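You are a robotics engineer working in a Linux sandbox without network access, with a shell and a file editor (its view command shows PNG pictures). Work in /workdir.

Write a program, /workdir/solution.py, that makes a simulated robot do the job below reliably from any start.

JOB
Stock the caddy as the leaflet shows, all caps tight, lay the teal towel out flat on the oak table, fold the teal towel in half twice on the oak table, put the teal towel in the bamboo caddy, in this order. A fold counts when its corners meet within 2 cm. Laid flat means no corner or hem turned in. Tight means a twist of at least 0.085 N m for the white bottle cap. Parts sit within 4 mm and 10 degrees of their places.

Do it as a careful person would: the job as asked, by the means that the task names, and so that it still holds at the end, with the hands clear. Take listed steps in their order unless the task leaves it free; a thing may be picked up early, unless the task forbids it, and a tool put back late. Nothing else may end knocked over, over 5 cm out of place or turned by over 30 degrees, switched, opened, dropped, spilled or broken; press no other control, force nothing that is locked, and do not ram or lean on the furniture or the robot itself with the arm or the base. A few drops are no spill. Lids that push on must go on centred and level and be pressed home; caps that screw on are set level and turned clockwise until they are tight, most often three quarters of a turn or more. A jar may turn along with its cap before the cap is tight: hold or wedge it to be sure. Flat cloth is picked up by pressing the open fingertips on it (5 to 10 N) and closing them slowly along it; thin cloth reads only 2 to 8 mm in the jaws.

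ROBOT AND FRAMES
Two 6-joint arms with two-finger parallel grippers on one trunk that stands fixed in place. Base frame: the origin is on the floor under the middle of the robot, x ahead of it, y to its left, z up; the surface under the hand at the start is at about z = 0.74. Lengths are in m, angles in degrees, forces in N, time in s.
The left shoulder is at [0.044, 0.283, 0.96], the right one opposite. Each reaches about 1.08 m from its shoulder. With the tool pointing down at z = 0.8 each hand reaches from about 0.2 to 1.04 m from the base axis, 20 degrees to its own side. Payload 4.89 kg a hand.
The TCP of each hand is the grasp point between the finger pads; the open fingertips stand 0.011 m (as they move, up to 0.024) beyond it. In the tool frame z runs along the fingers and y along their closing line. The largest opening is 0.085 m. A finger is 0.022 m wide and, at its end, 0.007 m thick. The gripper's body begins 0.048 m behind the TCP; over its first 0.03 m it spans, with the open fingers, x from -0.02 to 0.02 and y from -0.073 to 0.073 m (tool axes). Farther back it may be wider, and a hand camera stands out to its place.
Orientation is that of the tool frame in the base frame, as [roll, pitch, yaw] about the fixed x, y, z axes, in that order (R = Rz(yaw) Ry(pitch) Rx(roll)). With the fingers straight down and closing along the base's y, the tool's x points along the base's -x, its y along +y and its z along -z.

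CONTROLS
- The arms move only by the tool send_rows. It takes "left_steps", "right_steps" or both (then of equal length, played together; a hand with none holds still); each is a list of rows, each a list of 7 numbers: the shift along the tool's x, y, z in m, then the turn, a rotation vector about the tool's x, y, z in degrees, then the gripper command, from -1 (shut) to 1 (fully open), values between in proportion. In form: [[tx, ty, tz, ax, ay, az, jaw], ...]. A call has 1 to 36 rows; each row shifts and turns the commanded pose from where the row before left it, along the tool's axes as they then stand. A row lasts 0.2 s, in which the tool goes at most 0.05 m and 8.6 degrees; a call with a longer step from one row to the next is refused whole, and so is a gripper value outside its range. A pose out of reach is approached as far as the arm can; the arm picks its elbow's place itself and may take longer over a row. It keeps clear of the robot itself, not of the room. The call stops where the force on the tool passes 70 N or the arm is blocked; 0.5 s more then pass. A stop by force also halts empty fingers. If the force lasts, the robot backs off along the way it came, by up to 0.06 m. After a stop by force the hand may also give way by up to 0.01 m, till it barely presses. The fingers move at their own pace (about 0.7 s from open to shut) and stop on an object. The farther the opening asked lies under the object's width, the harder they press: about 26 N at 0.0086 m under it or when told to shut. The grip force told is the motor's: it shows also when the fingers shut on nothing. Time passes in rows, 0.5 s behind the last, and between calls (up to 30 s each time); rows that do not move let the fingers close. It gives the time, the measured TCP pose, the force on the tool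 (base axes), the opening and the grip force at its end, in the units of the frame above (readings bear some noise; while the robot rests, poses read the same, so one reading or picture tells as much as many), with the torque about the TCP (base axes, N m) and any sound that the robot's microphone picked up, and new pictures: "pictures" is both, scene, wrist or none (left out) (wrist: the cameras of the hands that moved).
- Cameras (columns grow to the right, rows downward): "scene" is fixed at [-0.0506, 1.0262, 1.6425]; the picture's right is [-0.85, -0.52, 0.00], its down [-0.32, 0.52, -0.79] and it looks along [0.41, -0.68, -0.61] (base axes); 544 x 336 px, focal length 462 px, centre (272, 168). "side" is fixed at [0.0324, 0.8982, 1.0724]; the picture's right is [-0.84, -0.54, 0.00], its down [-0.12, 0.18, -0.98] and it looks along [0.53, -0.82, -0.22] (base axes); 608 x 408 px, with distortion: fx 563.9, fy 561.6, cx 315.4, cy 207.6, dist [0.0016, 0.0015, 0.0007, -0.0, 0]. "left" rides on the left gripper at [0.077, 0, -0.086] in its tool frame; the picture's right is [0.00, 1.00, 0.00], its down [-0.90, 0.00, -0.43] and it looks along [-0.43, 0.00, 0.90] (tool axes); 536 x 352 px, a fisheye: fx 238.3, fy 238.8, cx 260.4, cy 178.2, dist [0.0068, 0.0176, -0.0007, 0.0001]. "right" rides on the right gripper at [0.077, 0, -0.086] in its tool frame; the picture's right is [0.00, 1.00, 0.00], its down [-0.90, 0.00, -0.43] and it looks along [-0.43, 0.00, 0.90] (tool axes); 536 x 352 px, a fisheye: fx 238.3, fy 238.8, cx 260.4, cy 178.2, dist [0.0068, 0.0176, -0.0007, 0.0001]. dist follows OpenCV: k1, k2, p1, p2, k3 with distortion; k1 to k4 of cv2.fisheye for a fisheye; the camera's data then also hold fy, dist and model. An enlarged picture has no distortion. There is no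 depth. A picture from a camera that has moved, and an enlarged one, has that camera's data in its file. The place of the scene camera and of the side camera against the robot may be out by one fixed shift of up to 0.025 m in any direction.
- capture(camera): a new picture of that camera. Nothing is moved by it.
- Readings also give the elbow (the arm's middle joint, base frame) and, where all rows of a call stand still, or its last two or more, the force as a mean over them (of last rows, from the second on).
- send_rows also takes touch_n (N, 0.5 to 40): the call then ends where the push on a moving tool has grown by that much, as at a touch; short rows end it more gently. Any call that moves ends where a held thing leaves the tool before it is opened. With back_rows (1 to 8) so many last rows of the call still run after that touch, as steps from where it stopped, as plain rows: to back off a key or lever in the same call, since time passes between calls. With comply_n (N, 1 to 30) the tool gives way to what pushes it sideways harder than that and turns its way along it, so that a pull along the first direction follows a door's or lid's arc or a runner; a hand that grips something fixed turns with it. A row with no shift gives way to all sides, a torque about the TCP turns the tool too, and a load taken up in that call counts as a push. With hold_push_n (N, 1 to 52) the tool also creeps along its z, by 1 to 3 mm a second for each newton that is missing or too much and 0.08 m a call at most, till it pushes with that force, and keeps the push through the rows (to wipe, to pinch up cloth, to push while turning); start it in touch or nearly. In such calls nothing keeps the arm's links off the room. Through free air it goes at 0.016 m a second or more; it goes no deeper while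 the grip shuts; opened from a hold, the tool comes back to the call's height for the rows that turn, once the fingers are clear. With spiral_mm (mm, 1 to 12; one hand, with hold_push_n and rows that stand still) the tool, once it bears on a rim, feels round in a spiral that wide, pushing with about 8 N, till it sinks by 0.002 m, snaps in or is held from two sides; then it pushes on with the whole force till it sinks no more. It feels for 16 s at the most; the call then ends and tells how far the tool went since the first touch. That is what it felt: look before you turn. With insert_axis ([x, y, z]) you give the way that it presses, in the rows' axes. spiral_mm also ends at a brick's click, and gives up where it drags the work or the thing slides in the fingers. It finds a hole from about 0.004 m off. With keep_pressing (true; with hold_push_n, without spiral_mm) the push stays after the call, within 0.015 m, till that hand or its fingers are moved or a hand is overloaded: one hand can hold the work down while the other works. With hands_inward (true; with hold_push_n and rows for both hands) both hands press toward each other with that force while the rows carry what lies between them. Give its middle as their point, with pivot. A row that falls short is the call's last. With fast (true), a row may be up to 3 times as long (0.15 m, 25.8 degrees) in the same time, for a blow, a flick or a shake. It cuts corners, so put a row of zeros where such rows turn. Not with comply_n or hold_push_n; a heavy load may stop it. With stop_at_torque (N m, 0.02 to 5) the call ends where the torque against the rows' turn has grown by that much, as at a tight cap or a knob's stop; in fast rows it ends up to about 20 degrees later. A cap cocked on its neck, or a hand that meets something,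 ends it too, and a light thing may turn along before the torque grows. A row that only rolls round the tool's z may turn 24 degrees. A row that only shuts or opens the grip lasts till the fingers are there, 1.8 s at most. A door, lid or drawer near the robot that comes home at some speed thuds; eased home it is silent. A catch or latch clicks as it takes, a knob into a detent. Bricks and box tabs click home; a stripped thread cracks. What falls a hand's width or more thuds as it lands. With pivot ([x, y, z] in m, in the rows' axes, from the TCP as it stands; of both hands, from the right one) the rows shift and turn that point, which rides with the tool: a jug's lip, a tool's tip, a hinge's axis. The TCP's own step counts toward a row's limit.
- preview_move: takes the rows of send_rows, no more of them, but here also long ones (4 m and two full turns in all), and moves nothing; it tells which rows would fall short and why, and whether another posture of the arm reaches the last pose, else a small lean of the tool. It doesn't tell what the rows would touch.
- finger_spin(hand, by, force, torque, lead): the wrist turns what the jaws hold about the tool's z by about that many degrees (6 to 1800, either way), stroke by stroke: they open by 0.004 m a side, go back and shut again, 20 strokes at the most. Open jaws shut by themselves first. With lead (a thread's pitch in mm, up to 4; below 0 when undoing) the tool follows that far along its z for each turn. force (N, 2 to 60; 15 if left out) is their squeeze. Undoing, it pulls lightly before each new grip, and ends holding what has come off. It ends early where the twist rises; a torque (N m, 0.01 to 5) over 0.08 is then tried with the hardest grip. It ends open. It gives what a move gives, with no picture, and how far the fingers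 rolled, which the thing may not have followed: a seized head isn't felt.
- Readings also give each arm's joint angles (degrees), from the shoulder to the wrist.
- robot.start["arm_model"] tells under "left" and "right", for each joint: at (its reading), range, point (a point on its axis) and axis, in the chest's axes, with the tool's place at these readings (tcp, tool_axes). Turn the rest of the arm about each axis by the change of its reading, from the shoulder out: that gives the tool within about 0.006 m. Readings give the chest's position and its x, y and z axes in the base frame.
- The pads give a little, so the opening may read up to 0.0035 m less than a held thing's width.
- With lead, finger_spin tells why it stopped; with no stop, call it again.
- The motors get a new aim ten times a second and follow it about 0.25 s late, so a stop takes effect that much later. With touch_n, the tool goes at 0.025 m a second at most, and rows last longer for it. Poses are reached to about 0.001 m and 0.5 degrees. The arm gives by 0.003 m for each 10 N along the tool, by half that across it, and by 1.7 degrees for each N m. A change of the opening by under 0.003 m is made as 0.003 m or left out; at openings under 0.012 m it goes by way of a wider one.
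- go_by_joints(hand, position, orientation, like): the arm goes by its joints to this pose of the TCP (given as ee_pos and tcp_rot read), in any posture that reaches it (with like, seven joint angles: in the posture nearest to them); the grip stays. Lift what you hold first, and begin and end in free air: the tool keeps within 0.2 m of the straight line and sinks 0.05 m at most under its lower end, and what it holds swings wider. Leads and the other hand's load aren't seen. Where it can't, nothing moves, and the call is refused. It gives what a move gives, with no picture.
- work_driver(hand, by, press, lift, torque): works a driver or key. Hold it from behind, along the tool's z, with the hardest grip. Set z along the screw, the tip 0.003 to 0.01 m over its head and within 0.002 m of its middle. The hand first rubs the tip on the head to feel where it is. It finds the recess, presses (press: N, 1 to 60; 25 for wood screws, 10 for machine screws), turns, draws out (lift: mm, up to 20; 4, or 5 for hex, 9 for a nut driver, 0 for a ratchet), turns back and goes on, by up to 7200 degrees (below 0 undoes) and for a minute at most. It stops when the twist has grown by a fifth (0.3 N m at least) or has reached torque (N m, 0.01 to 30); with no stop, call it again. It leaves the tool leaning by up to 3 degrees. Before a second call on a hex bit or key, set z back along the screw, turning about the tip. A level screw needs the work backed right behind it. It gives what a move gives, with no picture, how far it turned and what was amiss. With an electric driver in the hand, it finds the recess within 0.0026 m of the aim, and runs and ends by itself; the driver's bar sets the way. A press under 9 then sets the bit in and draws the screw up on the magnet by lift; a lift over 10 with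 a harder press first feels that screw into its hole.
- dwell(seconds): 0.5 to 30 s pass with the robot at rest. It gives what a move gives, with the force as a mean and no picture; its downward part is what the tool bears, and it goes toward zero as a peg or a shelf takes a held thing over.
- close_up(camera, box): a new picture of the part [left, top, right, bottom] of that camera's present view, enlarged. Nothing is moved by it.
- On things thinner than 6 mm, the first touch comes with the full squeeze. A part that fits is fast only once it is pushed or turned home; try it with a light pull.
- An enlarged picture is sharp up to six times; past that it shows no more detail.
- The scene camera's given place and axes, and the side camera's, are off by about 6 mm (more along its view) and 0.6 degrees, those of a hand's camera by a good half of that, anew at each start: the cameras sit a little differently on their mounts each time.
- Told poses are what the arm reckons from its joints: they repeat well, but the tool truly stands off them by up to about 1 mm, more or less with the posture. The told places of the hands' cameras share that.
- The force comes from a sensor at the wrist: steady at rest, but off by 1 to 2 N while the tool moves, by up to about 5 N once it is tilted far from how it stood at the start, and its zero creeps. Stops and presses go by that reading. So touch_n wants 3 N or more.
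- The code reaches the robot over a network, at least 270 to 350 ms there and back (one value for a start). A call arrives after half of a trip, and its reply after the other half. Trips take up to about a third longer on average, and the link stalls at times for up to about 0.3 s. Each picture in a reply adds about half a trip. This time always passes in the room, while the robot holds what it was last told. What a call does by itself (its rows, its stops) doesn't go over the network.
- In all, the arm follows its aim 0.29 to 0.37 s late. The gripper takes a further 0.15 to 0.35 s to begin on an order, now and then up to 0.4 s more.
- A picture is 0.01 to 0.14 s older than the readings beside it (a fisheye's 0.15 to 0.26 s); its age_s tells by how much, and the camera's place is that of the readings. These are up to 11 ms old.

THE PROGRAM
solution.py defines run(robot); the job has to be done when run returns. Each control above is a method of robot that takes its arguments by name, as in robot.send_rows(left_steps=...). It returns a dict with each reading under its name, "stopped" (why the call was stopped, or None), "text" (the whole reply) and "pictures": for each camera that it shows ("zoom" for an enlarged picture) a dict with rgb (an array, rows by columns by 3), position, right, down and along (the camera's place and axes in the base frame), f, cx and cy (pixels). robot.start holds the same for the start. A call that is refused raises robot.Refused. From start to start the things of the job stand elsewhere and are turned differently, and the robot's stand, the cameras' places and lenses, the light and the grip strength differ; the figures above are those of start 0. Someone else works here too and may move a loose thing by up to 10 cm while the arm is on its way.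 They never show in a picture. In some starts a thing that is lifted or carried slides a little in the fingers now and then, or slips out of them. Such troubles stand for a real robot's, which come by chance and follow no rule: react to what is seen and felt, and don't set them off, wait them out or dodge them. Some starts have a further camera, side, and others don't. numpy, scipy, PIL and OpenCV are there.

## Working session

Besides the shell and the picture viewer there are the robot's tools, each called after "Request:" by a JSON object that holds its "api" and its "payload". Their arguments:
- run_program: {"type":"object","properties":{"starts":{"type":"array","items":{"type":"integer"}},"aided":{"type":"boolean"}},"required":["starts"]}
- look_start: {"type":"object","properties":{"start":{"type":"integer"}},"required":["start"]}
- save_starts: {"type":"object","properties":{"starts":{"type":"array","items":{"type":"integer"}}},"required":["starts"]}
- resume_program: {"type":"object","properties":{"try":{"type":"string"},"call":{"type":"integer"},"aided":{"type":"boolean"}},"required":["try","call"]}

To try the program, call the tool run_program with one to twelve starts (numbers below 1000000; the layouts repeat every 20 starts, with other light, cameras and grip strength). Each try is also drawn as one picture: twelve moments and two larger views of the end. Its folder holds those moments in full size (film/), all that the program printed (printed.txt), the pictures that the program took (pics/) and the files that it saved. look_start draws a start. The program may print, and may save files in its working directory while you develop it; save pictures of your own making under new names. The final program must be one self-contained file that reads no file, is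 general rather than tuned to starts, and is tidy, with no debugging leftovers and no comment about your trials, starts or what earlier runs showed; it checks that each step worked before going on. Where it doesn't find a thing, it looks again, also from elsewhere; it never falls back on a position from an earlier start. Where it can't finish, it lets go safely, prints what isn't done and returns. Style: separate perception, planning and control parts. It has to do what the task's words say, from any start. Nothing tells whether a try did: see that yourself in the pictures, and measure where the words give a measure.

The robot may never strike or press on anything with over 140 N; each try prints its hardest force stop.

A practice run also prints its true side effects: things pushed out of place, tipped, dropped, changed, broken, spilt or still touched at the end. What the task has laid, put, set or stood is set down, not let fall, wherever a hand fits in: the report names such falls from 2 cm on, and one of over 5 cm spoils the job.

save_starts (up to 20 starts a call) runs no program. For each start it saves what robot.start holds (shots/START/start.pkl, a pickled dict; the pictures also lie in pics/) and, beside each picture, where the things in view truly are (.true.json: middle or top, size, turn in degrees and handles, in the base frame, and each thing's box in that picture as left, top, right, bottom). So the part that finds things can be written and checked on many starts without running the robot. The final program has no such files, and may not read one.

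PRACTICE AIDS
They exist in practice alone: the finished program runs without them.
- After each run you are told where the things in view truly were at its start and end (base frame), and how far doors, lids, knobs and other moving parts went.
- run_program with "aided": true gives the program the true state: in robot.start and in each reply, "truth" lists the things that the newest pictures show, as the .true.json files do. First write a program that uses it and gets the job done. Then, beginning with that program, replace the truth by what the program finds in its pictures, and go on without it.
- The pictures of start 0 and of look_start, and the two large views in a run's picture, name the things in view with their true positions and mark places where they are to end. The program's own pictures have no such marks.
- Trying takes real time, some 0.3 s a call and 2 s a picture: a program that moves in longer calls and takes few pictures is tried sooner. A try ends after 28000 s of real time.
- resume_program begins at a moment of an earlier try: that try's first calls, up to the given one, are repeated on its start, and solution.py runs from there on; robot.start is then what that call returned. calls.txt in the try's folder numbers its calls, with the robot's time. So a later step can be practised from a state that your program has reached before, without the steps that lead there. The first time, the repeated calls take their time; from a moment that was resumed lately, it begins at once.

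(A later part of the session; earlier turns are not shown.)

```bash
cd /workdir && cat src/g_towel.py src/h_ctrl.py
```

```text
# ======================================================================================
# Planning: the towel
# ======================================================================================

SIDES = {"left": 1, "right": -1}
HEM_INSET, SIDE_INSET = 0.020, 0.022   # of a pinch from a corner's two hems
HEM_SPAN = TOWEL_SIDE - 2 * SIDE_INSET

# Ways of the fingertips that hold a hem: (distance along the way, height over the table). The sheet is
# tilted before it is lowered, so that its free hem trails behind instead of tucking under.
TRAIL = [(-0.05, 0.285), (-0.02, 0.268), (0.03, 0.258), (0.08, 0.235)]   # from where the free hem comes to lie
LAY_OUT = TRAIL + [(0.14, 0.185), (0.21, 0.11), (0.26, 0.05), (0.285, 0.014)]

# The first fold: the towel is lifted by its middle line and laid down doubled, the crease leading.
LAY_DOUBLED = [(-0.10, 0.15), (-0.08, 0.135), (-0.04, 0.12), (0.0, 0.095), (0.035, 0.055), (0.055, 0.02)]
# The second fold's outer layer falls short of its inner one. Jaws turned a little skew the first fold to share that out.
CREASE_TWIST = 12
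END_INSET = 0.025            # of the second fold's pinch from the strip's end
LANDING = (0.055, 0.004)     # where that pinch is let go: short of the other end, and toward the open side
# The second fold's arc: (share of the way, height of the fingertips, lean of the tool).
ARC_UP = [(0.06, 0.025, 0), (0.18, 0.055, 5), (0.38, 0.10, 20)]
ARC_DOWN = [(0.58, 0.115, 35), (0.8, 0.08, 50), (1.0, 0.03, 50)]
# The folded towel's way into the tray: (distance from the tray's middle, height over its floor).
INTO_TRAY = [(-0.072, 0.13), (-0.072, 0.10), (-0.042, 0.085), (-0.007, 0.062), (0.018, 0.04)]


@dataclass
class Pinch:
    point: np.ndarray
    yaw: float
    opening: float = 0.04
    push: float = 6.0
    lean: float = 0.0   # along the closing line

    @property
    def axes(self):
        return leaned(heading(self.yaw + 90), self.lean) @ downward(self.yaw)


@dataclass
class Hem:
    """A stretch of the outline between two corners that looks like one of the towel's hems."""
    points: tuple    # where to pinch it: at its start and at its end, going anticlockwise
    normals: tuple   # outward, at those places
    doubt: float

    @property
    def outward(self):
        return left_of(unit(self.points[0] - self.points[1]))


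def fingertips_at(xy, height, axes):
    """The tool's pose whose shut fingertips stand at this place and height over the table."""
    return vec(xy, TABLE_Z + height) - tip_length(0) * axes[:, 2], axes


def leaned(direction, degrees):
    """The turn that tips the top of the tool toward this direction."""
    return turn(vec(left_of(direction), 0), degrees)


def reach_margin(hand, position, axes):
    """About how far the arm is from being stretched out in this pose."""
    wrist = position - 0.242 * axes[:, 2]
    outward = np.sqrt(max(dist(wrist[:2], SHOULDERS[hand]) ** 2 - 0.134 ** 2, 0)) - 0.1
    return 0.817 - np.hypot(outward, wrist[2] - 0.96)


def work_spot(scene):
    """The middle of the flat towel: clear of everything, and as near the robot and its middle as may be."""
    table, grid = scene.table, scene.table.grid
    side = round(TOWEL_SIDE / grid.cell) + 1
    things = ndimage.minimum_filter(np.minimum(table.thing_gap, scene.caddy.gap(grid.xy)), side)
    edge = ndimage.minimum_filter(table.edge_gap, side)
    x, y = np.moveaxis(grid.xy, -1, 0)
    merit = np.minimum(things, 0.09) + 2 * np.minimum(edge, 0.03) - 0.4 * np.abs(x - 0.50) - 0.2 * np.abs(y + 0.1)
    merit[(y > 0) | (x < 0.49)] = -np.inf
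    return grid.xy.reshape(-1, 2)[merit.argmax()]


def corner_pinch(outline, corner, way):
    """Where to pinch a corner across the hem that leaves it this way round, and that hem's outward normal."""
    along = fitted_line(outline.stretch(corner.index, 0.006 * way, 0.05 * way))[1]
    outward = -way * left_of(along)
    return corner.point + SIDE_INSET * along - HEM_INSET * outward, outward


def find_hems(outline):
    bend, hems = np.abs(outline.turning(0, 0.02)), []
    for start, end in itertools.permutations(outline.corners, 2):
        steps = (end.index - start.index) % len(bend)
        length = steps * outline.spacing
        if dist(start.point, end.point) > 0.14 and length < 0.45:
            kink = max(0, bend[(start.index + np.arange(12, steps - 11)) % len(bend)].max() - 20) / 60
            better, worse = sorted((start.doubt, end.doubt))
            doubt = (max(0, 0.275 - length) / 0.1 + max(0, length - 0.31) / 0.05 + kink
                     + min(better, 1.2) + 0.7 * min(worse, 1.2))
            hems.append(Hem(*zip(corner_pinch(outline, start, 1), corner_pinch(outline, end, -1)), doubt))
    return hems


def can_pinch(scene, hand, pinch):
    position, axes = fingertips_at(pinch.point, 0.0, pinch.axes)
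    return (reach_margin(hand, position + vec(0, 0, 0.1), axes) > 0.01
            and scene.table.grid.read(scene.table.edge_gap, pinch.point) > 0
            and scene.clearance(position + hand_points(pinch.opening) @ axes.T) > 0.008)


def hem_pinches(hem, way):
    """Both hands' pinches for laying the towel with this hem ahead (way 1) or nearest (way -1).

    The hands are turned so that their cameras face away from one another.
    """
    swing = wrap(bearing(vec(way, 0)) - bearing(hem.outward))
    pinches = {}
    for hand, side in SIDES.items():
        end = int(side * way > 0)
        yaw = -90 * side - swing + np.clip(wrap(bearing(hem.normals[end]) - bearing(hem.outward)), -45, 45)
        pinches[hand] = Pinch(hem.points[end], np.clip(yaw, -160, 155))
    return pinches, swing


def spreading_options(scene, outline, tried):
    """Hems that both hands can take, as (cost, pinches, way); places pinched in vain cost more."""
    options = []
    for hem, way in itertools.product(find_hems(outline), (-1, 1)):
        pinches, swing = hem_pinches(hem, way)
        if abs(swing) < 105 and all(can_pinch(scene, hand, pinch) for hand, pinch in pinches.items()):
            repeats = sum(dist(point, place) < 0.04 for point in hem.points for place in tried)
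            options.append((hem.doubt + 0.4 * abs(swing) / 90 + 0.3 * repeats, pinches, way))
    return sorted(options, key=lambda option: option[0])


def pulling_options(scene, outline, direction, tried):
    """Corners by which the right hand can pull the towel this way, the foremost first."""
    options = []
    for corner, way in itertools.product(outline.corners, (-1, 1)):
        point, outward = corner_pinch(outline, corner, way)
        pinch = Pinch(point, wrap(bearing(outward) - 90 - 45, 180) + 45)
        if can_pinch(scene, "right", pinch):
            repeats = sum(dist(point, place) < 0.02 for place in tried)
            lead = (corner.point - outline.middle) @ direction
            options.append((min(corner.doubt, 1.2) - 12 * lead + 0.3 * abs(outward @ direction) + 0.7 * repeats, pinch))
    return [pinch for _, pinch in sorted(options, key=lambda option: option[0])]


def hem_poses(middle, height, span, yaw=0.0):
    """Both hands' poses that hold a hem level about this middle; they lean outward where they must to reach."""
    for lean in range(0, 41, 5):
        poses = {hand: fingertips_at(middle + side * span / 2 * heading(yaw + 90), height,
                                     leaned(vec(-1, 0), lean) @ downward(yaw - 90 * side))
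                 for hand, side in SIDES.items()}
        if all(reach_margin(hand, *pose) > 0.03 for hand, pose in poses.items()):
            break
    return poses


def hem_path(origin, way, stations, span):
    poses = [hem_poses(origin + vec(way * along, 0), height, span) for along, height in stations]
    return {hand: [pose[hand] for pose in poses] for hand in SIDES}


def crease_pinches(corners):
    """Both hands' pinches at the middles of the flat towel's left and right hems."""
    left, right = (corners[half].mean(0) for half in np.argsort(-corners[:, 1]).reshape(2, 2))
    along = unit(left - right)
    return {hand: Pinch(middle - side * SIDE_INSET * along, bearing(along) - 90 - 90 * side + CREASE_TWIST, 0.042, 8)
            for (hand, side), middle in zip(SIDES.items(), (left, right))}


def arc_path(start, end, stations):
    way = unit(end - start)
    return [fingertips_at(start + share * (end - start), height, leaned(way, lean) @ downward(bearing(way) - 90))
            for share, height, lean in stations]


def fold_way(box):
    """The direction in which the second fold goes."""
    return unit(box[0] + box[1] - box[2] - box[3])


def end_pinch(box, push):
    """How to take the strip's right end. The outer finger dips onto the table, so that it sweeps both layers in."""
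    way = fold_way(box)
    return Pinch(box[2:].mean(0) + END_INSET * way, bearing(way) - 90, 0.054, push, lean=-6)


def landing(end, way):
    return end - LANDING[0] * way + LANDING[1] * left_of(way)


def bundle_pinch(box, push):
    """How to take the twice folded towel: toward its loose corners, closing along the second fold's way."""
    way = fold_way(box)
    return Pinch(box[1] - 0.056 * way - 0.053 * left_of(way), bearing(way) - 90, 0.07, push)


def tray_path(caddy):
    """Poses that lay the hanging bundle down in the tray, its open side away from the pockets."""
    rise = CADDY_FLOOR_Z - TABLE_Z
    return [fingertips_at(caddy.place(TRAY[0] + vec(-0.022, along)), rise + height, downward(caddy.yaw))
            for along, height in INTO_TRAY]


def rescue_pinch(scene, outline):
    """Where to take a towel that lies in or on the caddy: on level ground, in its middle, clear of the parts."""
    caddy = scene.caddy
    in_tray = np.abs((outline.inner - caddy.place(TRAY[0])) @ caddy.axes.T).max(1) < TRAY[1][0] - 0.04
    level = outline.inner[in_tray | (caddy.gap(outline.inner) > 0.04)]
    axes = downward(wrap(caddy.yaw, 180))
    for point in level[np.argsort(dist(level, outline.middle))]:
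        if scene.clearance(fingertips_at(point, 0.04, axes)[0] + hand_points(0.05) @ axes.T) > 0.006:
            return Pinch(point, yaw_of(axes), 0.05, 14)
    raise Setback("the towel cannot be pinched where it lies")
# ======================================================================================
# Control
# ======================================================================================

class Rig:
    """The two arms, their grippers and their cameras."""

    def __init__(self, robot):
        self.robot, self.state = robot, dict(robot.start)
        self.aims = {hand: 0.0 if self.squeeze(hand) > 5 else self.width(hand) for hand in SHOULDERS}
        self.mounts = {}
        self.stopped, self.heard = None, ""

    def position(self, hand):
        return np.array(self.state[hand + "_ee_pos"])

    def axes(self, hand):
        return Rotation.from_euler("xyz", self.state[hand + "_tcp_rot"], degrees=True).as_matrix()

    def width(self, hand):
        return self.state[hand + "_grip_width"]

    def squeeze(self, hand):
        return self.state[hand + "_gripper_force"]

    def force(self, hand):
        return np.array(self.state[hand + "_ft_force"])

    def twist(self, hand):
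        return self.state[hand + "_wrist_torque"][2]

    def look(self, hand):
        reply = self.robot.capture(camera=hand)
        self.state.update(reply)
        picture = reply["pictures"][hand]
        mount = self.mounts.setdefault(hand, Mount(picture, self.position(hand)))
        return View(picture, self.position(hand), self.axes(hand), self.width(hand), mount)

    def _jaw(self, opening):
        return float(np.clip(opening / 0.0425 - 1, -1, 1))

    def _rows(self, paths, step, spin):
        """Rows through each hand's poses, in step with one another; and the poses where they end.

        A pose is (position, axes), with None for what stays. The yaw never passes 180 degrees, where the wrist ends.
        """
        poses = {hand: (self.position(hand), self.axes(hand)) for hand in paths}
        rows = {hand: [] for hand in paths}
        for goals in zip(*paths.values()):
            legs, count = {}, 1
            for hand, (position, axes) in zip(paths, goals):
                start, start_axes = poses[hand]
                position, axes = start if position is None else position, start_axes if axes is None else axes
                swing = yaw_of(axes) - yaw_of(start_axes)
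                tilt = Rotation.from_matrix(start_axes.T @ turn((0, 0, 1), -swing) @ axes).as_rotvec(degrees=True)
                legs[hand] = (start, start_axes, position - start, swing, tilt)
                count = max(count, dist(position, start) / step, (abs(swing) + np.linalg.norm(tilt)) / spin)
            count = int(np.ceil(count))
            for hand, (start, start_axes, shift, swing, tilt) in legs.items():
                before = start_axes
                for share in np.arange(1, count + 1) / count:
                    after = turn((0, 0, 1), swing * share) @ start_axes @ turn(tilt, share)
                    rotation = Rotation.from_matrix(before.T @ after).as_rotvec(degrees=True)
                    rows[hand].append(vec(shift / count @ before, rotation, self._jaw(self.aims[hand])).tolist())
                    before = after
                poses[hand] = (start + shift, before)
        return rows, poses

    def _send(self, rows, **options):
        self.heard = ""
        for first in range(0, max(map(len, rows.values())), 36):
            reply = self.robot.send_rows(**{hand + "_steps": steps[first:first + 36] for hand, steps in rows.items()},
                                         pictures="none", **options)
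            self.state.update(reply)
            self.stopped = reply["stopped"]
            self.heard += " ".join(line for line in reply["text"].splitlines() if line.startswith("heard"))
            if self.stopped:
                break

    def try_move(self, paths, opening=None, step=0.045, spin=8.0, settle=0, **options):
        """Moves the hands through their poses; tells whether they arrived."""
        if opening is not None:
            self.aims.update(dict.fromkeys(paths, opening))
        rows, ends = self._rows(paths, step, spin)
        for hand in rows:
            rows[hand] += [[0.0] * 6 + [self._jaw(self.aims[hand])]] * settle
        self._send(rows, **options)
        if not self.stopped and 0.004 < self._miss(ends) < 0.02:
            # An arm that was pressing on something ends short by as much as it had given.
            self._send(self._rows({hand: [end] for hand, end in ends.items()}, step, spin)[0], **options)
        return not self.stopped and self._miss(ends) < 0.008

    def _miss(self, poses):
        """How far the hands stand from these poses; a turn counts as the shift it gives a point 0.08 m away."""
        return max(max(dist(self.position(hand), position),
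                       0.08 * Rotation.from_matrix(self.axes(hand).T @ axes).magnitude())
                   for hand, (position, axes) in poses.items())

    def move(self, paths, **options):
        if not self.try_move(paths, **options):
            raise Setback(self.stopped or "a pose was out of reach")

    def reaches(self, paths):
        rows, _ = self._rows(paths, step=0.2, spin=45)
        reply = self.robot.preview_move(**{hand + "_steps": steps for hand, steps in rows.items()})
        return "fall short" not in reply["text"]

    def grip(self, hands, opening, stages=1, **options):
        self.aims.update(dict.fromkeys(hands, opening))
        self._send({hand: [[0.0] * 6 + [self._jaw(width)]
                           for width in np.linspace(self.width(hand), opening, stages + 1)[1:]]
                    for hand in hands}, **options)

    def press(self, hands, force, rows=3, **options):
        """Pushes along the tools with this force."""
        self._send({hand: [[0.0] * 6 + [self._jaw(self.aims[hand])]] * rows for hand in hands},
                   hold_push_n=force, **options)

    def roll(self, hand, degrees, spin, **options):
        """Turns the tool about its own axis, clockwise from behind; gives how far it went."""
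        count, before = int(np.ceil(abs(degrees) / spin)), yaw_of(self.axes(hand))
        self._send({hand: [[0, 0, 0, 0, 0, float(degrees / count), self._jaw(self.aims[hand])]] * count}, **options)
        return before - yaw_of(self.axes(hand))

    def raised(self, hand, z):
        """The hand's pose at this height, if that is higher than it stands."""
        return at_height(self.position(hand), max(z, self.position(hand)[2])), None

    def travel(self, goals, **options):
        """Brings empty hands to their poses over the top of everything."""
        if options.get("opening") is not None and any(self.position(hand)[2] < TRAVEL_Z - 0.02 for hand in goals):
            self.move({hand: [self.raised(hand, TRAVEL_Z)] for hand in goals})
        self.move({hand: [self.raised(hand, TRAVEL_Z), (at_height(position, max(position[2], TRAVEL_Z)), axes),
                          (position, None)] for hand, (position, axes) in goals.items()}, **options)
```

```bash
cd /workdir && cat src/i_stock.py
```

```text
# ======================================================================================
# The job: looking round
# ======================================================================================

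PARKED = {"left": (vec(0.45, 0.42, 1.08), downward()), "right": (vec(0.45, -0.45, 1.08), downward())}
SURVEY_Z = TABLE_Z + 0.34
SURVEY_STOPS = [((0.62, 0.10), (0.62, -0.45)), ((0.62, 0.42), (0.62, -0.22)),
                ((0.38, 0.42), (0.40, -0.22)), ((0.38, 0.10), (0.40, -0.45))]
FURTHER_STOPS = [((0.50, 0.58), (0.50, -0.30)), ((0.72, 0.28), (0.45, -0.45)),
                 ((0.50, 0.25), (0.50, -0.55)), ((0.50, -0.10), (0.50, -0.55))]
SEARCH_GRID = Grid((0.16, -0.40), (0.95, 0.72), 0.002)


def persist(step, tries, recover):
    """Runs the step until it works, recovering after each setback."""
    for left in reversed(range(tries)):
        try:
            return step()
        except Setback as setback:
            print("setback:", setback)
            if not left:
                raise
            recover()


def tour(rig, stops, hands=("left",)):
    """Views from over the table."""
    views = []
    for stop in stops:
        goals = {hand: (vec(xy, SURVEY_Z), downward()) for hand, xy in zip(("left", "right"), stop)}
        rig.travel(goals, opening=0.085)
        views += [rig.look(hand) for hand in hands]
    return views


def calibrate(rig, hand, views, caddy, over, yaws):
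    """Fits the camera's mount and the caddy to these views and to close ones from several sides."""
    for yaw in yaws:
        rig.travel({hand: (over, downward(yaw))}, opening=0.085, settle=1)
        views = views + [rig.look(hand)]
    return fit_caddy(views, caddy, calibrate=True, windows=(0.008, 0.006, 0.004, 0.003, 0.002))


def find_caddy(rig, views, standing=()):
    for stops in (None, FURTHER_STOPS):
        views = views + tour(rig, stops) if stops else views
        rough = search_caddy(views, Grid((0.15, -0.35), (0.95, 0.70), 0.003))
        caddy, share = fit_caddy(views, rough, standing, windows=(0.012, 0.008, 0.005))
        if share > 0.3:
            return caddy
    raise Setback("the caddy was not found")


def refit_caddy(scene, view, held=()):
    """Measures where the caddy stands now; gives how far that is from where it was thought to be."""
    standing = scene.others() + list(held)
    caddy, share = fit_caddy([view], scene.caddy, standing, windows=(0.005, 0.003, 0.002))
    if share < 0.45:
        rough = search_caddy([view], Grid.around(scene.caddy.middle, 0.3, 0.003))
        caddy, share = fit_caddy([view], rough, standing)
    if share < 0.45:
        raise Setback("the caddy is not in view")
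    shift = dist(caddy.pocket(BRUSH), scene.caddy.pocket(BRUSH)) + dist(caddy.middle, scene.caddy.middle)
    if shift > 0.004:
        for part in filter(scene.in_caddy, scene.feet):
            local = scene.caddy.axes @ (scene.feet[part][:2] - scene.caddy.middle)
            scene.feet[part] = vec(caddy.place(local), scene.feet[part][2])
    scene.caddy = caddy
    return shift


def best_place(scene, views, part, grid, good):
    """The foot of the best match for the part on the table, if it is good or stands well out from the next."""
    allowed = scene.caddy.gap(grid.xy) > part.radius - 0.004
    for other, foot in scene.others(part):
        allowed &= dist(grid.xy, foot[:2]) > other.radius + part.radius - 0.004
    (mark, foot), (next_mark, _), *_ = search_part(views, part, grid, allowed, scene.others(part)) + [(0, None)] * 2
    return foot if mark > np.clip(next_mark + 0.2, 0.48, good) else None


def find_part(rig, scene, part, views):
    """Finds the part in these views, or else from other places."""
    for stops, good in ((None, 0.68), (FURTHER_STOPS, 0.62)):
        views = views + tour(rig, stops) if stops else views
        foot = best_place(scene, views, part, SEARCH_GRID, good)
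        if foot is not None:
            scene.feet[part] = foot
            return
    raise Setback(f"the {part.name} was not found")


def find_towel(rig, views=()):
    for stops in (None, SURVEY_STOPS, FURTHER_STOPS):
        views = tour(rig, stops, ("left", "right")) if stops else views
        place = rough_towel_place(views) if views else None
        if place is not None:
            return place
    raise Setback("the towel was not found")


def survey(rig):
    """Calibrates the hands' cameras on the caddy, and finds the parts, the towel and the free table."""
    views = tour(rig, SURVEY_STOPS, ("left", "right"))
    left, right = views[::2], views[1::2]
    caddy = find_caddy(rig, left)
    rig.travel({"left": PARKED["left"]})
    over_tray = caddy.place(TRAY[0]) + 0.06 * unit(SHOULDERS["right"] - caddy.middle)
    _, right_share = calibrate(rig, "right", right, caddy, vec(over_tray, TRAVEL_Z + 0.03), (0, 90))
    rig.travel({"right": PARKED["right"]})
    caddy, share = calibrate(rig, "left", left, caddy, vec(caddy.place((0.09, 0)), TRAVEL_Z + 0.01), (-90, 0, 90))
    if min(share, right_share) < 0.45:
        raise Setback("the caddy's edges did not fit")
    scene = Scene(caddy, towel=find_towel(rig, right))
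    for part in (BOTTLE, JAR, BRUSH) + CLOSURES:
        find_part(rig, scene, part, left)
    scene.table = TableMap(views, scene.others())
    return scene


# ======================================================================================
# The job: stocking the caddy, with the left hand
# ======================================================================================

class Stocker:
    hand = "left"

    def __init__(self, rig, scene):
        self.rig, self.scene = rig, scene
        self.hold = None

    def go(self, *poses, **options):
        self.rig.move({self.hand: list(poses)}, **options)

    def feel(self, position, force, **options):
        """Moves gently; tells whether the hand got there without a touch."""
        return self.rig.try_move({self.hand: [(position, None)]}, touch_n=force, **options)

    @property
    def held_foot(self):
        return self.rig.position(self.hand) + self.rig.axes(self.hand) @ self.hold.foot

    # ---- keeping track of things that may have been moved

    def refit_caddy(self, view):
        return refit_caddy(self.scene, view, [(self.hold.part, self.held_foot)] if self.hold else [])

    def refit_part(self, view, part, least):
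        """Measures where the part stands now; gives how far that is from where it was thought to be."""
        before, standing = self.scene.feet[part], self.scene.others(part)
        foot = fit_part([view], part, before, 0.005, standing)
        mark = likeness(view, part, foot, standing) or 0
        if mark < 0.5:
            elsewhere = best_place(self.scene, [view], part, Grid.around(before, 0.14, 0.002), 0.6)
            if elsewhere is not None:
                foot = elsewhere
            elif mark < least:
                find_part(self.rig, self.scene, part, tour(self.rig, SURVEY_STOPS))
                return np.inf
        self.scene.feet[part] = foot
        return dist(foot, before)

    # ---- taking, carrying and setting down

    def choose_grasp(self, part):
        foot = self.scene.feet[part]
        for pitch in (0, 15, 25, 35):
            for yaw in grasp_options(self.scene, part, foot, pitch)[:3]:
                position, axes = grasp_pose(part, foot, yaw, pitch)
                if self.rig.reaches({self.hand: [self.rig.raised(self.hand, TRAVEL_Z),
                                                 (at_height(position, TRAVEL_Z + 0.02), axes),
                                                 (position - vec(0, 0, 0.004), None)]}):
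                    return yaw, pitch
        raise Setback(f"there is no way to take the {part.name}")

    def approach(self, part):
        """Brings the open fingers right over the part, wherever it stands by then."""
        for _ in range(5):
            yaw, pitch = self.choose_grasp(part)
            position, axes = grasp_pose(part, self.scene.feet[part], yaw, pitch)
            self.rig.travel({self.hand: (at_height(position, TRAVEL_Z + 0.01), axes)}, opening=approach_opening(part))
            if self.refit_part(self.rig.look(self.hand), part, 0.36) > 0.006:
                continue
            position, _ = grasp_pose(part, self.scene.feet[part], yaw, pitch)
            low = self.scene.feet[part][2] + part.height + 0.036
            self.go((at_height(position, low), axes), step=0.025, settle=1)
            if self.refit_part(self.rig.look(self.hand), part, 0.26) < 0.006:
                return yaw, pitch
        raise Setback(f"the {part.name} did not stay in its place")

    def grasp(self, part):
        rig = self.rig
        yaw, pitch = self.approach(part)
        foot = self.scene.feet[part]
        if not self.feel(grasp_pose(part, foot, yaw, pitch)[0], 5):
            raise Setback(f"the fingers met something on the way to the {part.name}")
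        rig.grip([self.hand], 0.0)
        if abs(rig.width(self.hand) - part.grip_width) > 0.005:
            raise Setback(f"the fingers did not close on the {part.name}")
        view = rig.look(self.hand)
        self.hold = Hold(part, (foot - view.tool_pos) @ view.tool_rot * (1, 0, 1), pitch)
        self.hold_as_seen = fit_hold(view, self.hold, 0.003, 0)
        self.hold_width = rig.width(self.hand)
        del self.scene.feet[part]

    def take(self, part):
        """Takes the part with the hand upright; one that stands too near for that is first moved outward."""
        self.grasp(part)
        if self.hold.pitch:
            self.set_aside()
            self.grasp(part)

    def carry(self, goal, yaw):
        """Brings the held part over the goal, no higher than it must go, and looks at its seat in the jaws."""
        start, start_yaw = self.held_foot, yaw_of(self.rig.axes(self.hand))
        height = carrying_height(self.scene, self.hold, start, start_yaw, goal, yaw)
        self.go(self.hold.pose_for(at_height(start, height), start_yaw), step=0.025)
        self.go(self.hold.pose_for(at_height(goal, height), yaw), step=0.03, settle=1)
        return self.check_hold()

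    def check_hold(self):
        view = self.rig.look(self.hand)
        if self.rig.width(self.hand) < self.hold_width - 0.006:
            raise Setback(f"the {self.hold.part.name} left the fingers")
        seen = fit_hold(view, self.hold_as_seen, 0.012, 15)
        return view

    def let_go(self, rise=True):
        """Opens the fingers a little and draws them straight up."""
        part, foot = self.hold.part, self.held_foot
        self.rig.grip([self.hand], part.grip_width + 0.014)
        self.hold = None
        self.scene.feet[part] = foot
        if rise:
            self.go(self.rig.raised(self.hand, max(TRAVEL_Z, foot[2] + part.height + 0.05)), step=0.03)

    def set_aside(self):
        part = self.hold.part
        spot = spare_place(self.scene, part, self.held_foot)
        yaw = placing_yaw(self.scene, self.hold, spot)
        self.carry(spot, yaw)
        self.feel(self.hold.pose_for(spot, yaw)[0], 5)
        self.let_go()
        self.scene.feet[part][2] = TABLE_Z

    def recover(self):
        """Frees the hand, setting down what it holds, and finds again what it lost."""
        rig = self.rig
        if self.hold and rig.width(self.hand) > self.hold_width - 0.006:
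            self.set_aside()
        elif rig.aims[self.hand] == 0:
            rig.grip([self.hand], min(rig.width(self.hand) + 0.02, 0.085))
        self.hold = None
        self.go(rig.raised(self.hand, TRAVEL_Z + 0.02))
        for part in BODIES + CLOSURES:
            if part not in self.scene.feet:
                find_part(rig, self.scene, part, tour(rig, SURVEY_STOPS))

    # ---- the bodies

    def carry_to_pocket(self):
        for _ in range(3):
            goal = vec(self.scene.caddy.pocket(self.hold.part), CADDY_FLOOR_Z)
            yaw = placing_yaw(self.scene, self.hold, goal)
            if self.refit_caddy(self.carry(goal, yaw)) < 0.006:
                return vec(self.scene.caddy.pocket(self.hold.part), CADDY_FLOOR_Z), yaw
        raise Setback("the caddy did not stay in its place")

    def stand(self, body):
        """Stands the body in its pocket."""
        if self.scene.in_caddy(body):
            return
        self.take(body)
        goal, yaw = self.carry_to_pocket()
        self.go(self.hold.pose_for(at_height(goal, self.held_foot[2]), yaw), step=0.02, settle=1)
        floor = self.hold.pose_for(goal, yaw)[0]
        if not self.feel(floor, 4) and self.held_foot[2] > CADDY_TOP_Z - 0.008:
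            self.rig.press([self.hand], 8, spiral_mm=4)
            if self.held_foot[2] < CADDY_TOP_Z - 0.003:
                self.feel(at_height(self.rig.position(self.hand), floor[2]), 8)
        if self.held_foot[2] > CADDY_FLOOR_Z + 0.012:
            raise Setback(f"the {body.name} did not go into its pocket")
        self.let_go()
        self.scene.feet[body] = goal
        view = self.rig.look(self.hand)
        foot = fit_part([view], body, goal, 0.004, self.scene.others(body))
        if (likeness(view, body, foot, self.scene.others(body)) or 0) < 0.3:
            del self.scene.feet[body]
            raise Setback(f"the {body.name} is not in its pocket")
        self.scene.feet[body] = foot

    # ---- the closures

    def carry_to_body(self):
        """Brings the held closure over its body, measured from where the closure does not hide it."""
        closure = self.hold.part
        body, seat = SEATS[closure]
        for _ in range(3):
            foot = self.scene.feet[body]
            yaw = placing_yaw(self.scene, self.hold, foot + vec(0, 0, seat), skip=(body,))
            view = self.carry(foot + vec(0.045 * heading(yaw), body.height + 0.01), yaw)
            if self.refit_caddy(view) < 0.006:
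                standing = self.scene.others(body) + [(closure, self.held_foot)]
                foot = self.scene.feet[body] = fit_part([view], body, self.scene.feet[body], 0.003, standing)
                height = max(self.held_foot[2], foot[2] + body.height + 0.01)
                self.go(self.hold.pose_for(at_height(foot, height), yaw), step=0.02, settle=1)
                return foot + vec(0, 0, seat), yaw
        raise Setback("the caddy did not stay in its place")

    def press_top(self, closure, force):
        """Presses on the closure with the shut fingertips; gives how far its top stands over where it belongs."""
        body, seat = SEATS[closure]
        home = self.scene.feet[body] + vec(0, 0, seat + closure.height + tip_length(0))
        self.rig.grip([self.hand], 0.0)
        self.go((home + vec(0, 0, 0.022), downward(yaw_of(self.rig.axes(self.hand)))), step=0.025)
        self.feel(home - vec(0, 0, 0.006), 4)
        self.rig.press([self.hand], force)
        proud = self.rig.position(self.hand)[2] - home[2]
        self.go(self.rig.raised(self.hand, TRAVEL_Z + 0.01), step=0.03)
        return proud

    def set_on(self, closure):
        self.take(closure)
        seat, yaw = self.carry_to_body()
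        self.feel(self.hold.pose_for(seat, yaw)[0], 4)
        self.rig.press([self.hand], 8)
        if self.held_foot[2] > seat[2] + 0.005:
            self.rig.press([self.hand], 8, spiral_mm=3)
        if self.held_foot[2] > seat[2] + 0.005:
            raise Setback(f"the {closure.name} did not go onto its body")
        self.rig.press([self.hand], 15)
        self.let_go()
        self.scene.feet[closure] = seat

    def push_on(self, closure):
        """Sets the closure on its body and presses it home."""
        if not self.scene.in_caddy(closure):
            self.set_on(closure)
        proud = self.press_top(closure, 28)
        if proud > 0.003:
            proud = self.press_top(closure, 40)
        if abs(proud) > 0.003:
            del self.scene.feet[closure]
            raise Setback(f"the {closure.name} is not home")

    # ---- the screw cap

    def regrip_cap(self, yaw, z):
        """Opens the fingers round the cap, turns them back and closes them over the pocket's middle."""
        position = at_height(self.scene.caddy.pocket(BOTTLE), z)
        self.rig.grip([self.hand], CAP.grip_width + 0.014)
        self.go((position + vec(0, 0, 0.007), downward(yaw)), step=0.01, spin=8.5)
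        self.go((position, None), settle=1)
        self.rig.grip([self.hand], 0.0)
        if abs(self.rig.width(self.hand) - CAP.grip_width) > 0.004:
            raise Setback("the fingers did not close on the cap")

    def start_cap(self):
        """Sets the cap level on the neck and turns it into the thread."""
        self.take(CAP)
        seat, yaw = self.carry_to_body()
        self.feel(self.hold.pose_for(seat + vec(0, 0, 0.006), yaw)[0], 4)
        self.rig.press([self.hand], 8)
        if self.held_foot[2] > seat[2] + 0.009:
            self.rig.press([self.hand], 8, spiral_mm=3)
        if self.held_foot[2] > seat[2] + 0.009:
            raise Setback("the cap did not go onto the neck")
        self.rig.roll(self.hand, yaw + 125, 8, hold_push_n=8, stop_at_torque=0.06)
        self.let_go(rise=False)
        self.scene.feet[CAP] = seat

    def tighten_cap(self):
        """Runs the cap down, then twists it tight. Pressing on it wedges the bottle, so that it does not turn along.

        Under that push the fingers creep down the cap, so each hard twist is short and begins with a new grip.
        """
        rig = self.rig
        grip_z = self.scene.feet[CAP][2] + CAP.grip_height + 0.002
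        for stroke in range(4):
            self.regrip_cap(110, grip_z + 0.002 * (stroke == 0))
            rig.roll(self.hand, 230, 8, hold_push_n=8, stop_at_torque=0.06)
            if rig.stopped:
                break
        for push in (20, 20, 22, 22, 24, 24):
            self.regrip_cap(100, grip_z)
            rig.press([self.hand], push, rows=2)
            rig.roll(self.hand, 36, 2, hold_push_n=push, stop_at_torque=CAP_TWIST)
            off_shoulder = rig.position(self.hand)[2] > grip_z - 0.006
            if "torque" in (rig.stopped or "") and off_shoulder:
                return
        raise Setback("the cap did not get tight")

    def screw_on(self):
        if self.scene.in_caddy(CAP):
            self.rig.travel({self.hand: (self.scene.feet[CAP] + vec(0, 0, 0.04), downward())}, opening=0.04)
        else:
            self.start_cap()
        self.tighten_cap()
        self.rig.grip([self.hand], CAP.grip_width + 0.014)
        self.go(self.rig.raised(self.hand, TRAVEL_Z), step=0.03)
        if abs(self.press_top(CAP, 5)) > 0.002:
            raise Setback("the cap is not right down")

    def stock(self):
        for body in BODIES:
            persist(lambda: self.stand(body), 4, self.recover)
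        for closure in (COVER, LID):
            persist(lambda: self.push_on(closure), 4, self.recover)
        persist(self.screw_on, 3, self.recover)
```

```bash
cd /workdir && cat src/j_towel.py src/k_run.py; cat st.sh lg.sh
```

```text
# ======================================================================================
# The job: the towel
# ======================================================================================

class TowelHandler:

    def __init__(self, rig, scene):
        self.rig, self.scene = rig, scene
        self.spot = work_spot(scene)
        self.place = scene.towel
        self.tried = []
        self.folded = False

    # ---- looking, pinching and letting go

    def look(self, height=0.38, thickness=0.005):
        """The towel's whole outline, seen from right above by the nearer hand's camera."""
        rig = self.rig
        for attempt in range(4):
            hand, other = ("left", "right") if self.place[1] > 0.08 else ("right", "left")
            over = vec(np.clip(self.place + vec(0.08 - 0.27 * height, 0), (0.36, -0.6), (0.75, 0.6)), TABLE_Z + height)
            aside = vec(0.45, SIDES[other] * max(SIDES[other] * over[1] + 0.42, 0.1), 1.08)
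            rig.travel({hand: (over, downward()), other: (aside, downward(45 * SIDES[hand]))}, opening=0.085, settle=1)
            try:
                outline = Outline(rig.look(hand), over, 0.36, TABLE_Z + thickness)
            except Setback:
                self.place = find_towel(rig)
                continue
            self.place = outline.middle
            if outline.whole and dist(self.place, over[:2]) < 0.09 or attempt == 3:
                return outline
            height = 0.38
        raise Setback("the towel was not found")

    def inspect(self, fold, toward=vec(0, 1)):
        """The folded towel's corners, if its outline shows that the fold has come out right."""
        outline = self.look(0.27, fold.thickness)
        box = outline.box(toward)
        if not fold.fits(outline, box):
            raise Setback(f"the {fold.name} is not neat")
        return box

    def approach(self, pinches):
        """The hands' ways to just over their pinches."""
        rig = self.rig
        rig.aims.update({hand: pinch.opening for hand, pinch in pinches.items()})
        return {hand: [rig.raised(hand, TRAVEL_Z),
                       (vec(pinch.point, TRAVEL_Z + 0.02), pinch.axes),
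                       fingertips_at(pinch.point, 0.046, pinch.axes)] for hand, pinch in pinches.items()}

    def pinch(self, pinches):
        """Presses the open fingertips on the cloth and closes them along it."""
        rig = self.rig
        rig.move(self.approach(pinches))
        for hand, pinch in pinches.items():
            rig.try_move({hand: [fingertips_at(pinch.point, -0.012, pinch.axes)]}, touch_n=4)
        push = max(pinch.push for pinch in pinches.values())
        rig.press(pinches, push)
        rig.grip(pinches, 0.0, hold_push_n=push)
        for hand in pinches:
            if self.holds(hand) and rig.squeeze(hand) < 15:
                rig.grip([hand], 0.02)
                rig.grip([hand], 0.0)
        self.check_grip(pinches)

    def pinch_layers(self, hand, pinch, layers):
        """Pinches the folded towel; unless all its layers came along, smooths it out again and says no."""
        self.pinch({hand: pinch})
        if self.rig.width(hand) > 0.0035 * layers:
            return True
        self.smooth_out(hand, pinch.opening)
        return False

    def smooth_out(self, hand, opening):
        """Lets go by drawing the fingertips apart on the cloth, which takes the pinched ridge out."""
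        self.rig.grip([hand], opening, stages=8, hold_push_n=7)
        self.rig.move({hand: [self.rig.raised(hand, TRAVEL_Z + 0.03)]}, step=0.025)

    def holds(self, hand):
        return self.rig.width(hand) > 0.0015

    def check_grip(self, hands):
        if not all(map(self.holds, hands)):
            raise Setback("the towel is not in the fingers")

    def let_go(self, hands, opening=0.03):
        rig = self.rig
        rig.grip(hands, opening)
        rig.move({hand: [(rig.position(hand) - 0.07 * rig.axes(hand)[:, 2], None)] for hand in hands})

    def trail_down(self, hands):
        """Lays what hangs from the hands over the work spot, and lets go."""
        rig = self.rig
        now = np.mean([rig.position(hand) for hand in hands], axis=0)
        middle = self.spot + vec(0, 0.1 * (hands == ["left"]))
        goals = (vec(middle + vec(0.07, 0), min(now[2], TABLE_Z + 0.33)), vec(middle - vec(0.12, 0), TABLE_Z + 0.045))
        rig.try_move({hand: [(rig.position(hand) + goal - now, None) for goal in goals] for hand in hands}, step=0.025)
        self.place = middle
        self.let_go(hands)

    def recover(self):
        """Frees the hands; what they still hold aloft is laid down first."""
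        rig = self.rig
        holding = [hand for hand in SIDES if rig.aims[hand] == 0 and self.holds(hand)]
        empty = [hand for hand in SIDES if hand not in holding]
        if empty:
            rig.grip(empty, 0.04)
            rig.move({hand: [rig.raised(hand, TRAVEL_Z)] for hand in empty})
        if holding and min(rig.position(hand)[2] for hand in holding) > TABLE_Z + 0.08:
            if empty:
                rig.travel({hand: PARKED[hand] for hand in empty})
            self.trail_down(holding)
        elif holding:
            self.let_go(holding)

    # ---- laying it out flat

    def take_corner(self, outline, direction):
        """Pinches the corner that lies foremost this way with the right hand."""
        self.rig.travel({"left": PARKED["left"]})
        for pinch in pulling_options(self.scene, outline, direction, self.tried):
            if self.rig.reaches(self.approach({"right": pinch})):
                self.tried.append(pinch.point)
                self.pinch({"right": pinch})
                return pinch
        raise Setback("no corner of the towel can be pinched")

    def pull(self, outline, direction):
        """Pulls the towel over the work spot by its foremost corner."""
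        pinch = self.take_corner(outline, direction)
        goal = self.spot + 0.13 * direction
        self.rig.move({"right": [fingertips_at(pinch.point, 0.03, pinch.axes), fingertips_at(goal, 0.03, pinch.axes),
                                 fingertips_at(goal + 0.01 * direction, 0.012, pinch.axes)]}, step=0.025)
        self.let_go(["right"])
        self.place, self.tried = self.spot, []

    def shake_out(self, outline):
        """Opens up a folded towel: lifts it by a loose corner till it hangs free, and trails it down."""
        pinch = self.take_corner(outline, heading(135))
        self.rig.move({"right": [fingertips_at(pinch.point, 0.06, pinch.axes),
                                 fingertips_at(self.spot + vec(0.07, 0), 0.40, pinch.axes)]}, step=0.03, settle=3)
        self.check_grip(["right"])
        self.trail_down(["right"])
        self.tried = []

    def hang(self, pinches):
        """Lifts the towel by two corners and draws the hem between them straight; gives the hands' span."""
        rig = self.rig
        self.pinch(pinches)
        left, right = (pinches[hand].point for hand in SIDES)
        span = min(dist(left, right), HEM_SPAN)
        high = hem_poses(self.spot, 0.33, span)
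        turned = hem_poses((left + right + 2 * self.spot) / 4, 0.2, span, yaw=wrap(bearing(left - right) - 90) / 2)
        rig.move({hand: [(rig.position(hand) + vec(0, 0, 0.05), None), turned[hand], high[hand]] for hand in SIDES},
                 step=0.03)
        self.check_grip(SIDES)
        if span < HEM_SPAN - 0.005:
            wide = hem_poses(self.spot, 0.33, HEM_SPAN)
            taut = not rig.try_move({hand: [wide[hand]] for hand in SIDES}, touch_n=3)
            span = dist(rig.position("left"), rig.position("right")) - 0.01 * taut
        return span

    def spread(self, pinches, way):
        """Lifts the towel by a hem and lays it down, with that hem leading."""
        self.tried += [pinch.point for pinch in pinches.values()]
        span = self.hang(pinches)
        free_hem = self.spot - vec(way * (TOWEL_SIDE / 2 + 0.008), 0)
        self.rig.move(hem_path(free_hem, way, [(TRAIL[0][0], 0.31)] + LAY_OUT, span), step=0.022)
        self.check_grip(SIDES)
        self.let_go(SIDES)
        self.place, self.tried = self.spot, [self.rig.position(hand)[:2] for hand in SIDES]

    def flattening_step(self, outline):
        shift = self.spot - outline.middle
        options = (option for option in spreading_options(self.scene, outline, self.tried)
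                   if self.rig.reaches(self.approach(option[1])))
        cost, pinches, way = next(options, (np.inf, None, None))
        if cost < (1.0 if np.linalg.norm(shift) > 0.08 else 2.5):
            self.spread(pinches, way)
        else:
            self.pull(outline, unit(shift))

    def fetch(self, outline):
        """Brings the towel from the caddy back onto the work spot."""
        rig = self.rig
        rig.travel({"right": PARKED["right"]})
        self.pinch({"left": rescue_pinch(self.scene, outline)})
        rig.move({"left": [rig.raised("left", TABLE_Z + 0.32)]}, step=0.025)
        self.trail_down(["left"])

    def flatten(self):
        """Lays the towel out flat; gives its corners."""
        stuck = 4 * self.folded   # steps since it last lay more than half open
        for _ in range(24):
            outline = self.look()
            corners = outline.flat_corners()
            if corners is not None:
                return corners
            stuck = stuck + 1 if outline.area < 0.58 * TOWEL_SIDE ** 2 else 0
            try:
                if np.mean(self.scene.caddy.gap(outline.points) == 0) > 0.1:
                    self.fetch(outline)
                elif stuck > 4:
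                    self.shake_out(outline)
                    stuck = 0
                else:
                    self.flattening_step(outline)
            except Setback as setback:
                print("setback:", setback)
                self.recover()
        raise Setback("the towel did not come to lie flat")

    # ---- folding

    def fold_first(self, corners):
        """Lifts the towel by its middle line, so that the halves fall together, and lays it down doubled."""
        rig = self.rig
        pinches = crease_pinches(corners)
        self.pinch(pinches)
        span = dist(*(pinch.point for pinch in pinches.values()))
        laying = hem_path(self.spot, 1, LAY_DOUBLED, span)
        rig.move({hand: [rig.raised(hand, TABLE_Z + 0.13), laying[hand][0]] for hand in SIDES}, step=0.02, settle=2)
        self.check_grip(SIDES)
        rig.move(laying, step=0.015)
        self.check_grip(SIDES)
        self.let_go(SIDES)
        self.place = self.spot

    def fold_second(self):
        """Takes both layers at the strip's right end and turns that half over onto the other."""
        rig = self.rig
        for push in (8, 10, 12):
            box = self.inspect(STRIP)
            pinch = end_pinch(box, push)
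            if self.pinch_layers("right", pinch, 2):
                break
        else:
            raise Setback("the fingers did not take both layers")
        # The pinch drags the strip along a little, so its other end is measured again from the top of the arc.
        way = fold_way(box)
        corners = box[:2] - 0.016 * way
        rig.move({"right": arc_path(pinch.point, landing(corners.mean(0), way), ARC_UP)}, step=0.02, settle=1)
        view = rig.look("right")
        end = np.mean([corner_near(view, corner, unit(corner - corners.mean(0)) + way, TABLE_Z + 0.01)
                       for corner in corners], axis=0)
        rig.move({"right": arc_path(pinch.point, landing(end, way), ARC_DOWN)}, step=0.015)
        self.check_grip(["right"])
        self.let_go(["right"], opening=0.025)
        self.place = end - TOWEL_SIDE / 4 * way

    # ---- putting it in the caddy

    def take_bundle(self):
        for push in (16, 19, 22):
            pinch = bundle_pinch(self.inspect(SQUARE), push)
            self.rig.travel({"right": (vec(0.45, min(pinch.point[1] - 0.35, -0.45), 1.08), downward())})
            if self.pinch_layers("left", pinch, 4):
                return
        raise Setback("the fingers did not take all four layers")

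    def stow(self):
        """Carries the folded towel over, looking for the caddy on the way, and lays it in the tray."""
        rig, scene = self.rig, self.scene
        self.take_bundle()
        high, start = TABLE_Z + 0.27, rig.position("left")[:2]
        beside = scene.caddy.middle + 0.22 * unit(start - scene.caddy.middle)
        rig.move({"left": [rig.raised("left", high), (vec(beside, high), None)]}, step=0.025, settle=1)
        refit_caddy(scene, rig.look("left"))
        path = tray_path(scene.caddy)
        rig.move({"left": [(at_height(path[0][0], high), path[0][1])]}, step=0.025)
        self.check_grip(["left"])
        rig.move({"left": path}, step=0.015)
        rig.try_move({"left": [(rig.position("left") + vec(-0.012 * scene.caddy.axes[1], -0.04), None)]}, touch_n=6)
        self.smooth_out("left", 0.08)
        self.place = scene.caddy.place(TRAY[0])
        box = self.inspect(STOWED, scene.caddy.axes[1])
        if np.abs((box - scene.caddy.place(TRAY[0])) @ scene.caddy.axes.T).max() > TRAY[1][0] + 0.008:
            raise Setback("the towel is not wholly in the tray")

    def fold_and_stow(self):
        corners = self.flatten()
        self.folded = True
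        self.fold_first(corners)
        self.fold_second()
        self.stow()
# ======================================================================================
# The job
# ======================================================================================

def withdraw(rig, worker):
    """Sets down whatever is still held, opens the hands and takes them clear."""
    try:
        if worker:
            worker.recover()
    except (Setback, rig.robot.Refused) as problem:
        print("setback:", problem)
    rig.grip(SIDES, 0.085)
    rig.try_move({hand: [rig.raised(hand, TRAVEL_Z + 0.05), PARKED[hand]] for hand in SIDES})


def run(robot):
    rig, worker = Rig(robot), None
    to_do = ["stock the caddy", "lay the towel flat, fold it twice and put it in the caddy"]
    try:
        scene = persist(lambda: survey(rig), 2, lambda: None)
        worker = Stocker(rig, scene)
        worker.stock()
        del to_do[0]
        worker = TowelHandler(rig, scene)
        persist(worker.fold_and_stow, 4, worker.recover)
        worker = None
        print("done")
    except (Setback, robot.Refused) as problem:
        print(f"not done: {'; '.join(to_do)} ({problem})")
    withdraw(rig, worker)
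#!/bin/bash
# st.sh RUN pattern width
for d in runs/$1_start*; do echo "${d#*_start}: $(grep -c '== spread\|== pull' $d/log.txt) moves"; grep -E "${2:-FOLD|STOW|PRINT|Error}" $d/log.txt | sed -E 's/ +/ /g' | cut -c1-${3:-200}; done
#!/bin/bash
# lg.sh RUN_START [from to width]
f=$1; [ -f "$f" ] || f=$(ls -d runs/*_start$1* | tail -1)/log.txt
sed -E 's/ +/ /g; s/STOP:stopped in row ([0-9]+) \((left|right) hand\): the force on the tool ch[^;]*/TOUCH/; s/np.float64//g; s/array//g; s/(\.[0-9]{4})[0-9]+/\1/g; s/hold_push_n/push/; s/touch_n/tch/' "$f" | sed -n "${2:-1},${3:-\$}p" | cut -c1-${4:-170}
```

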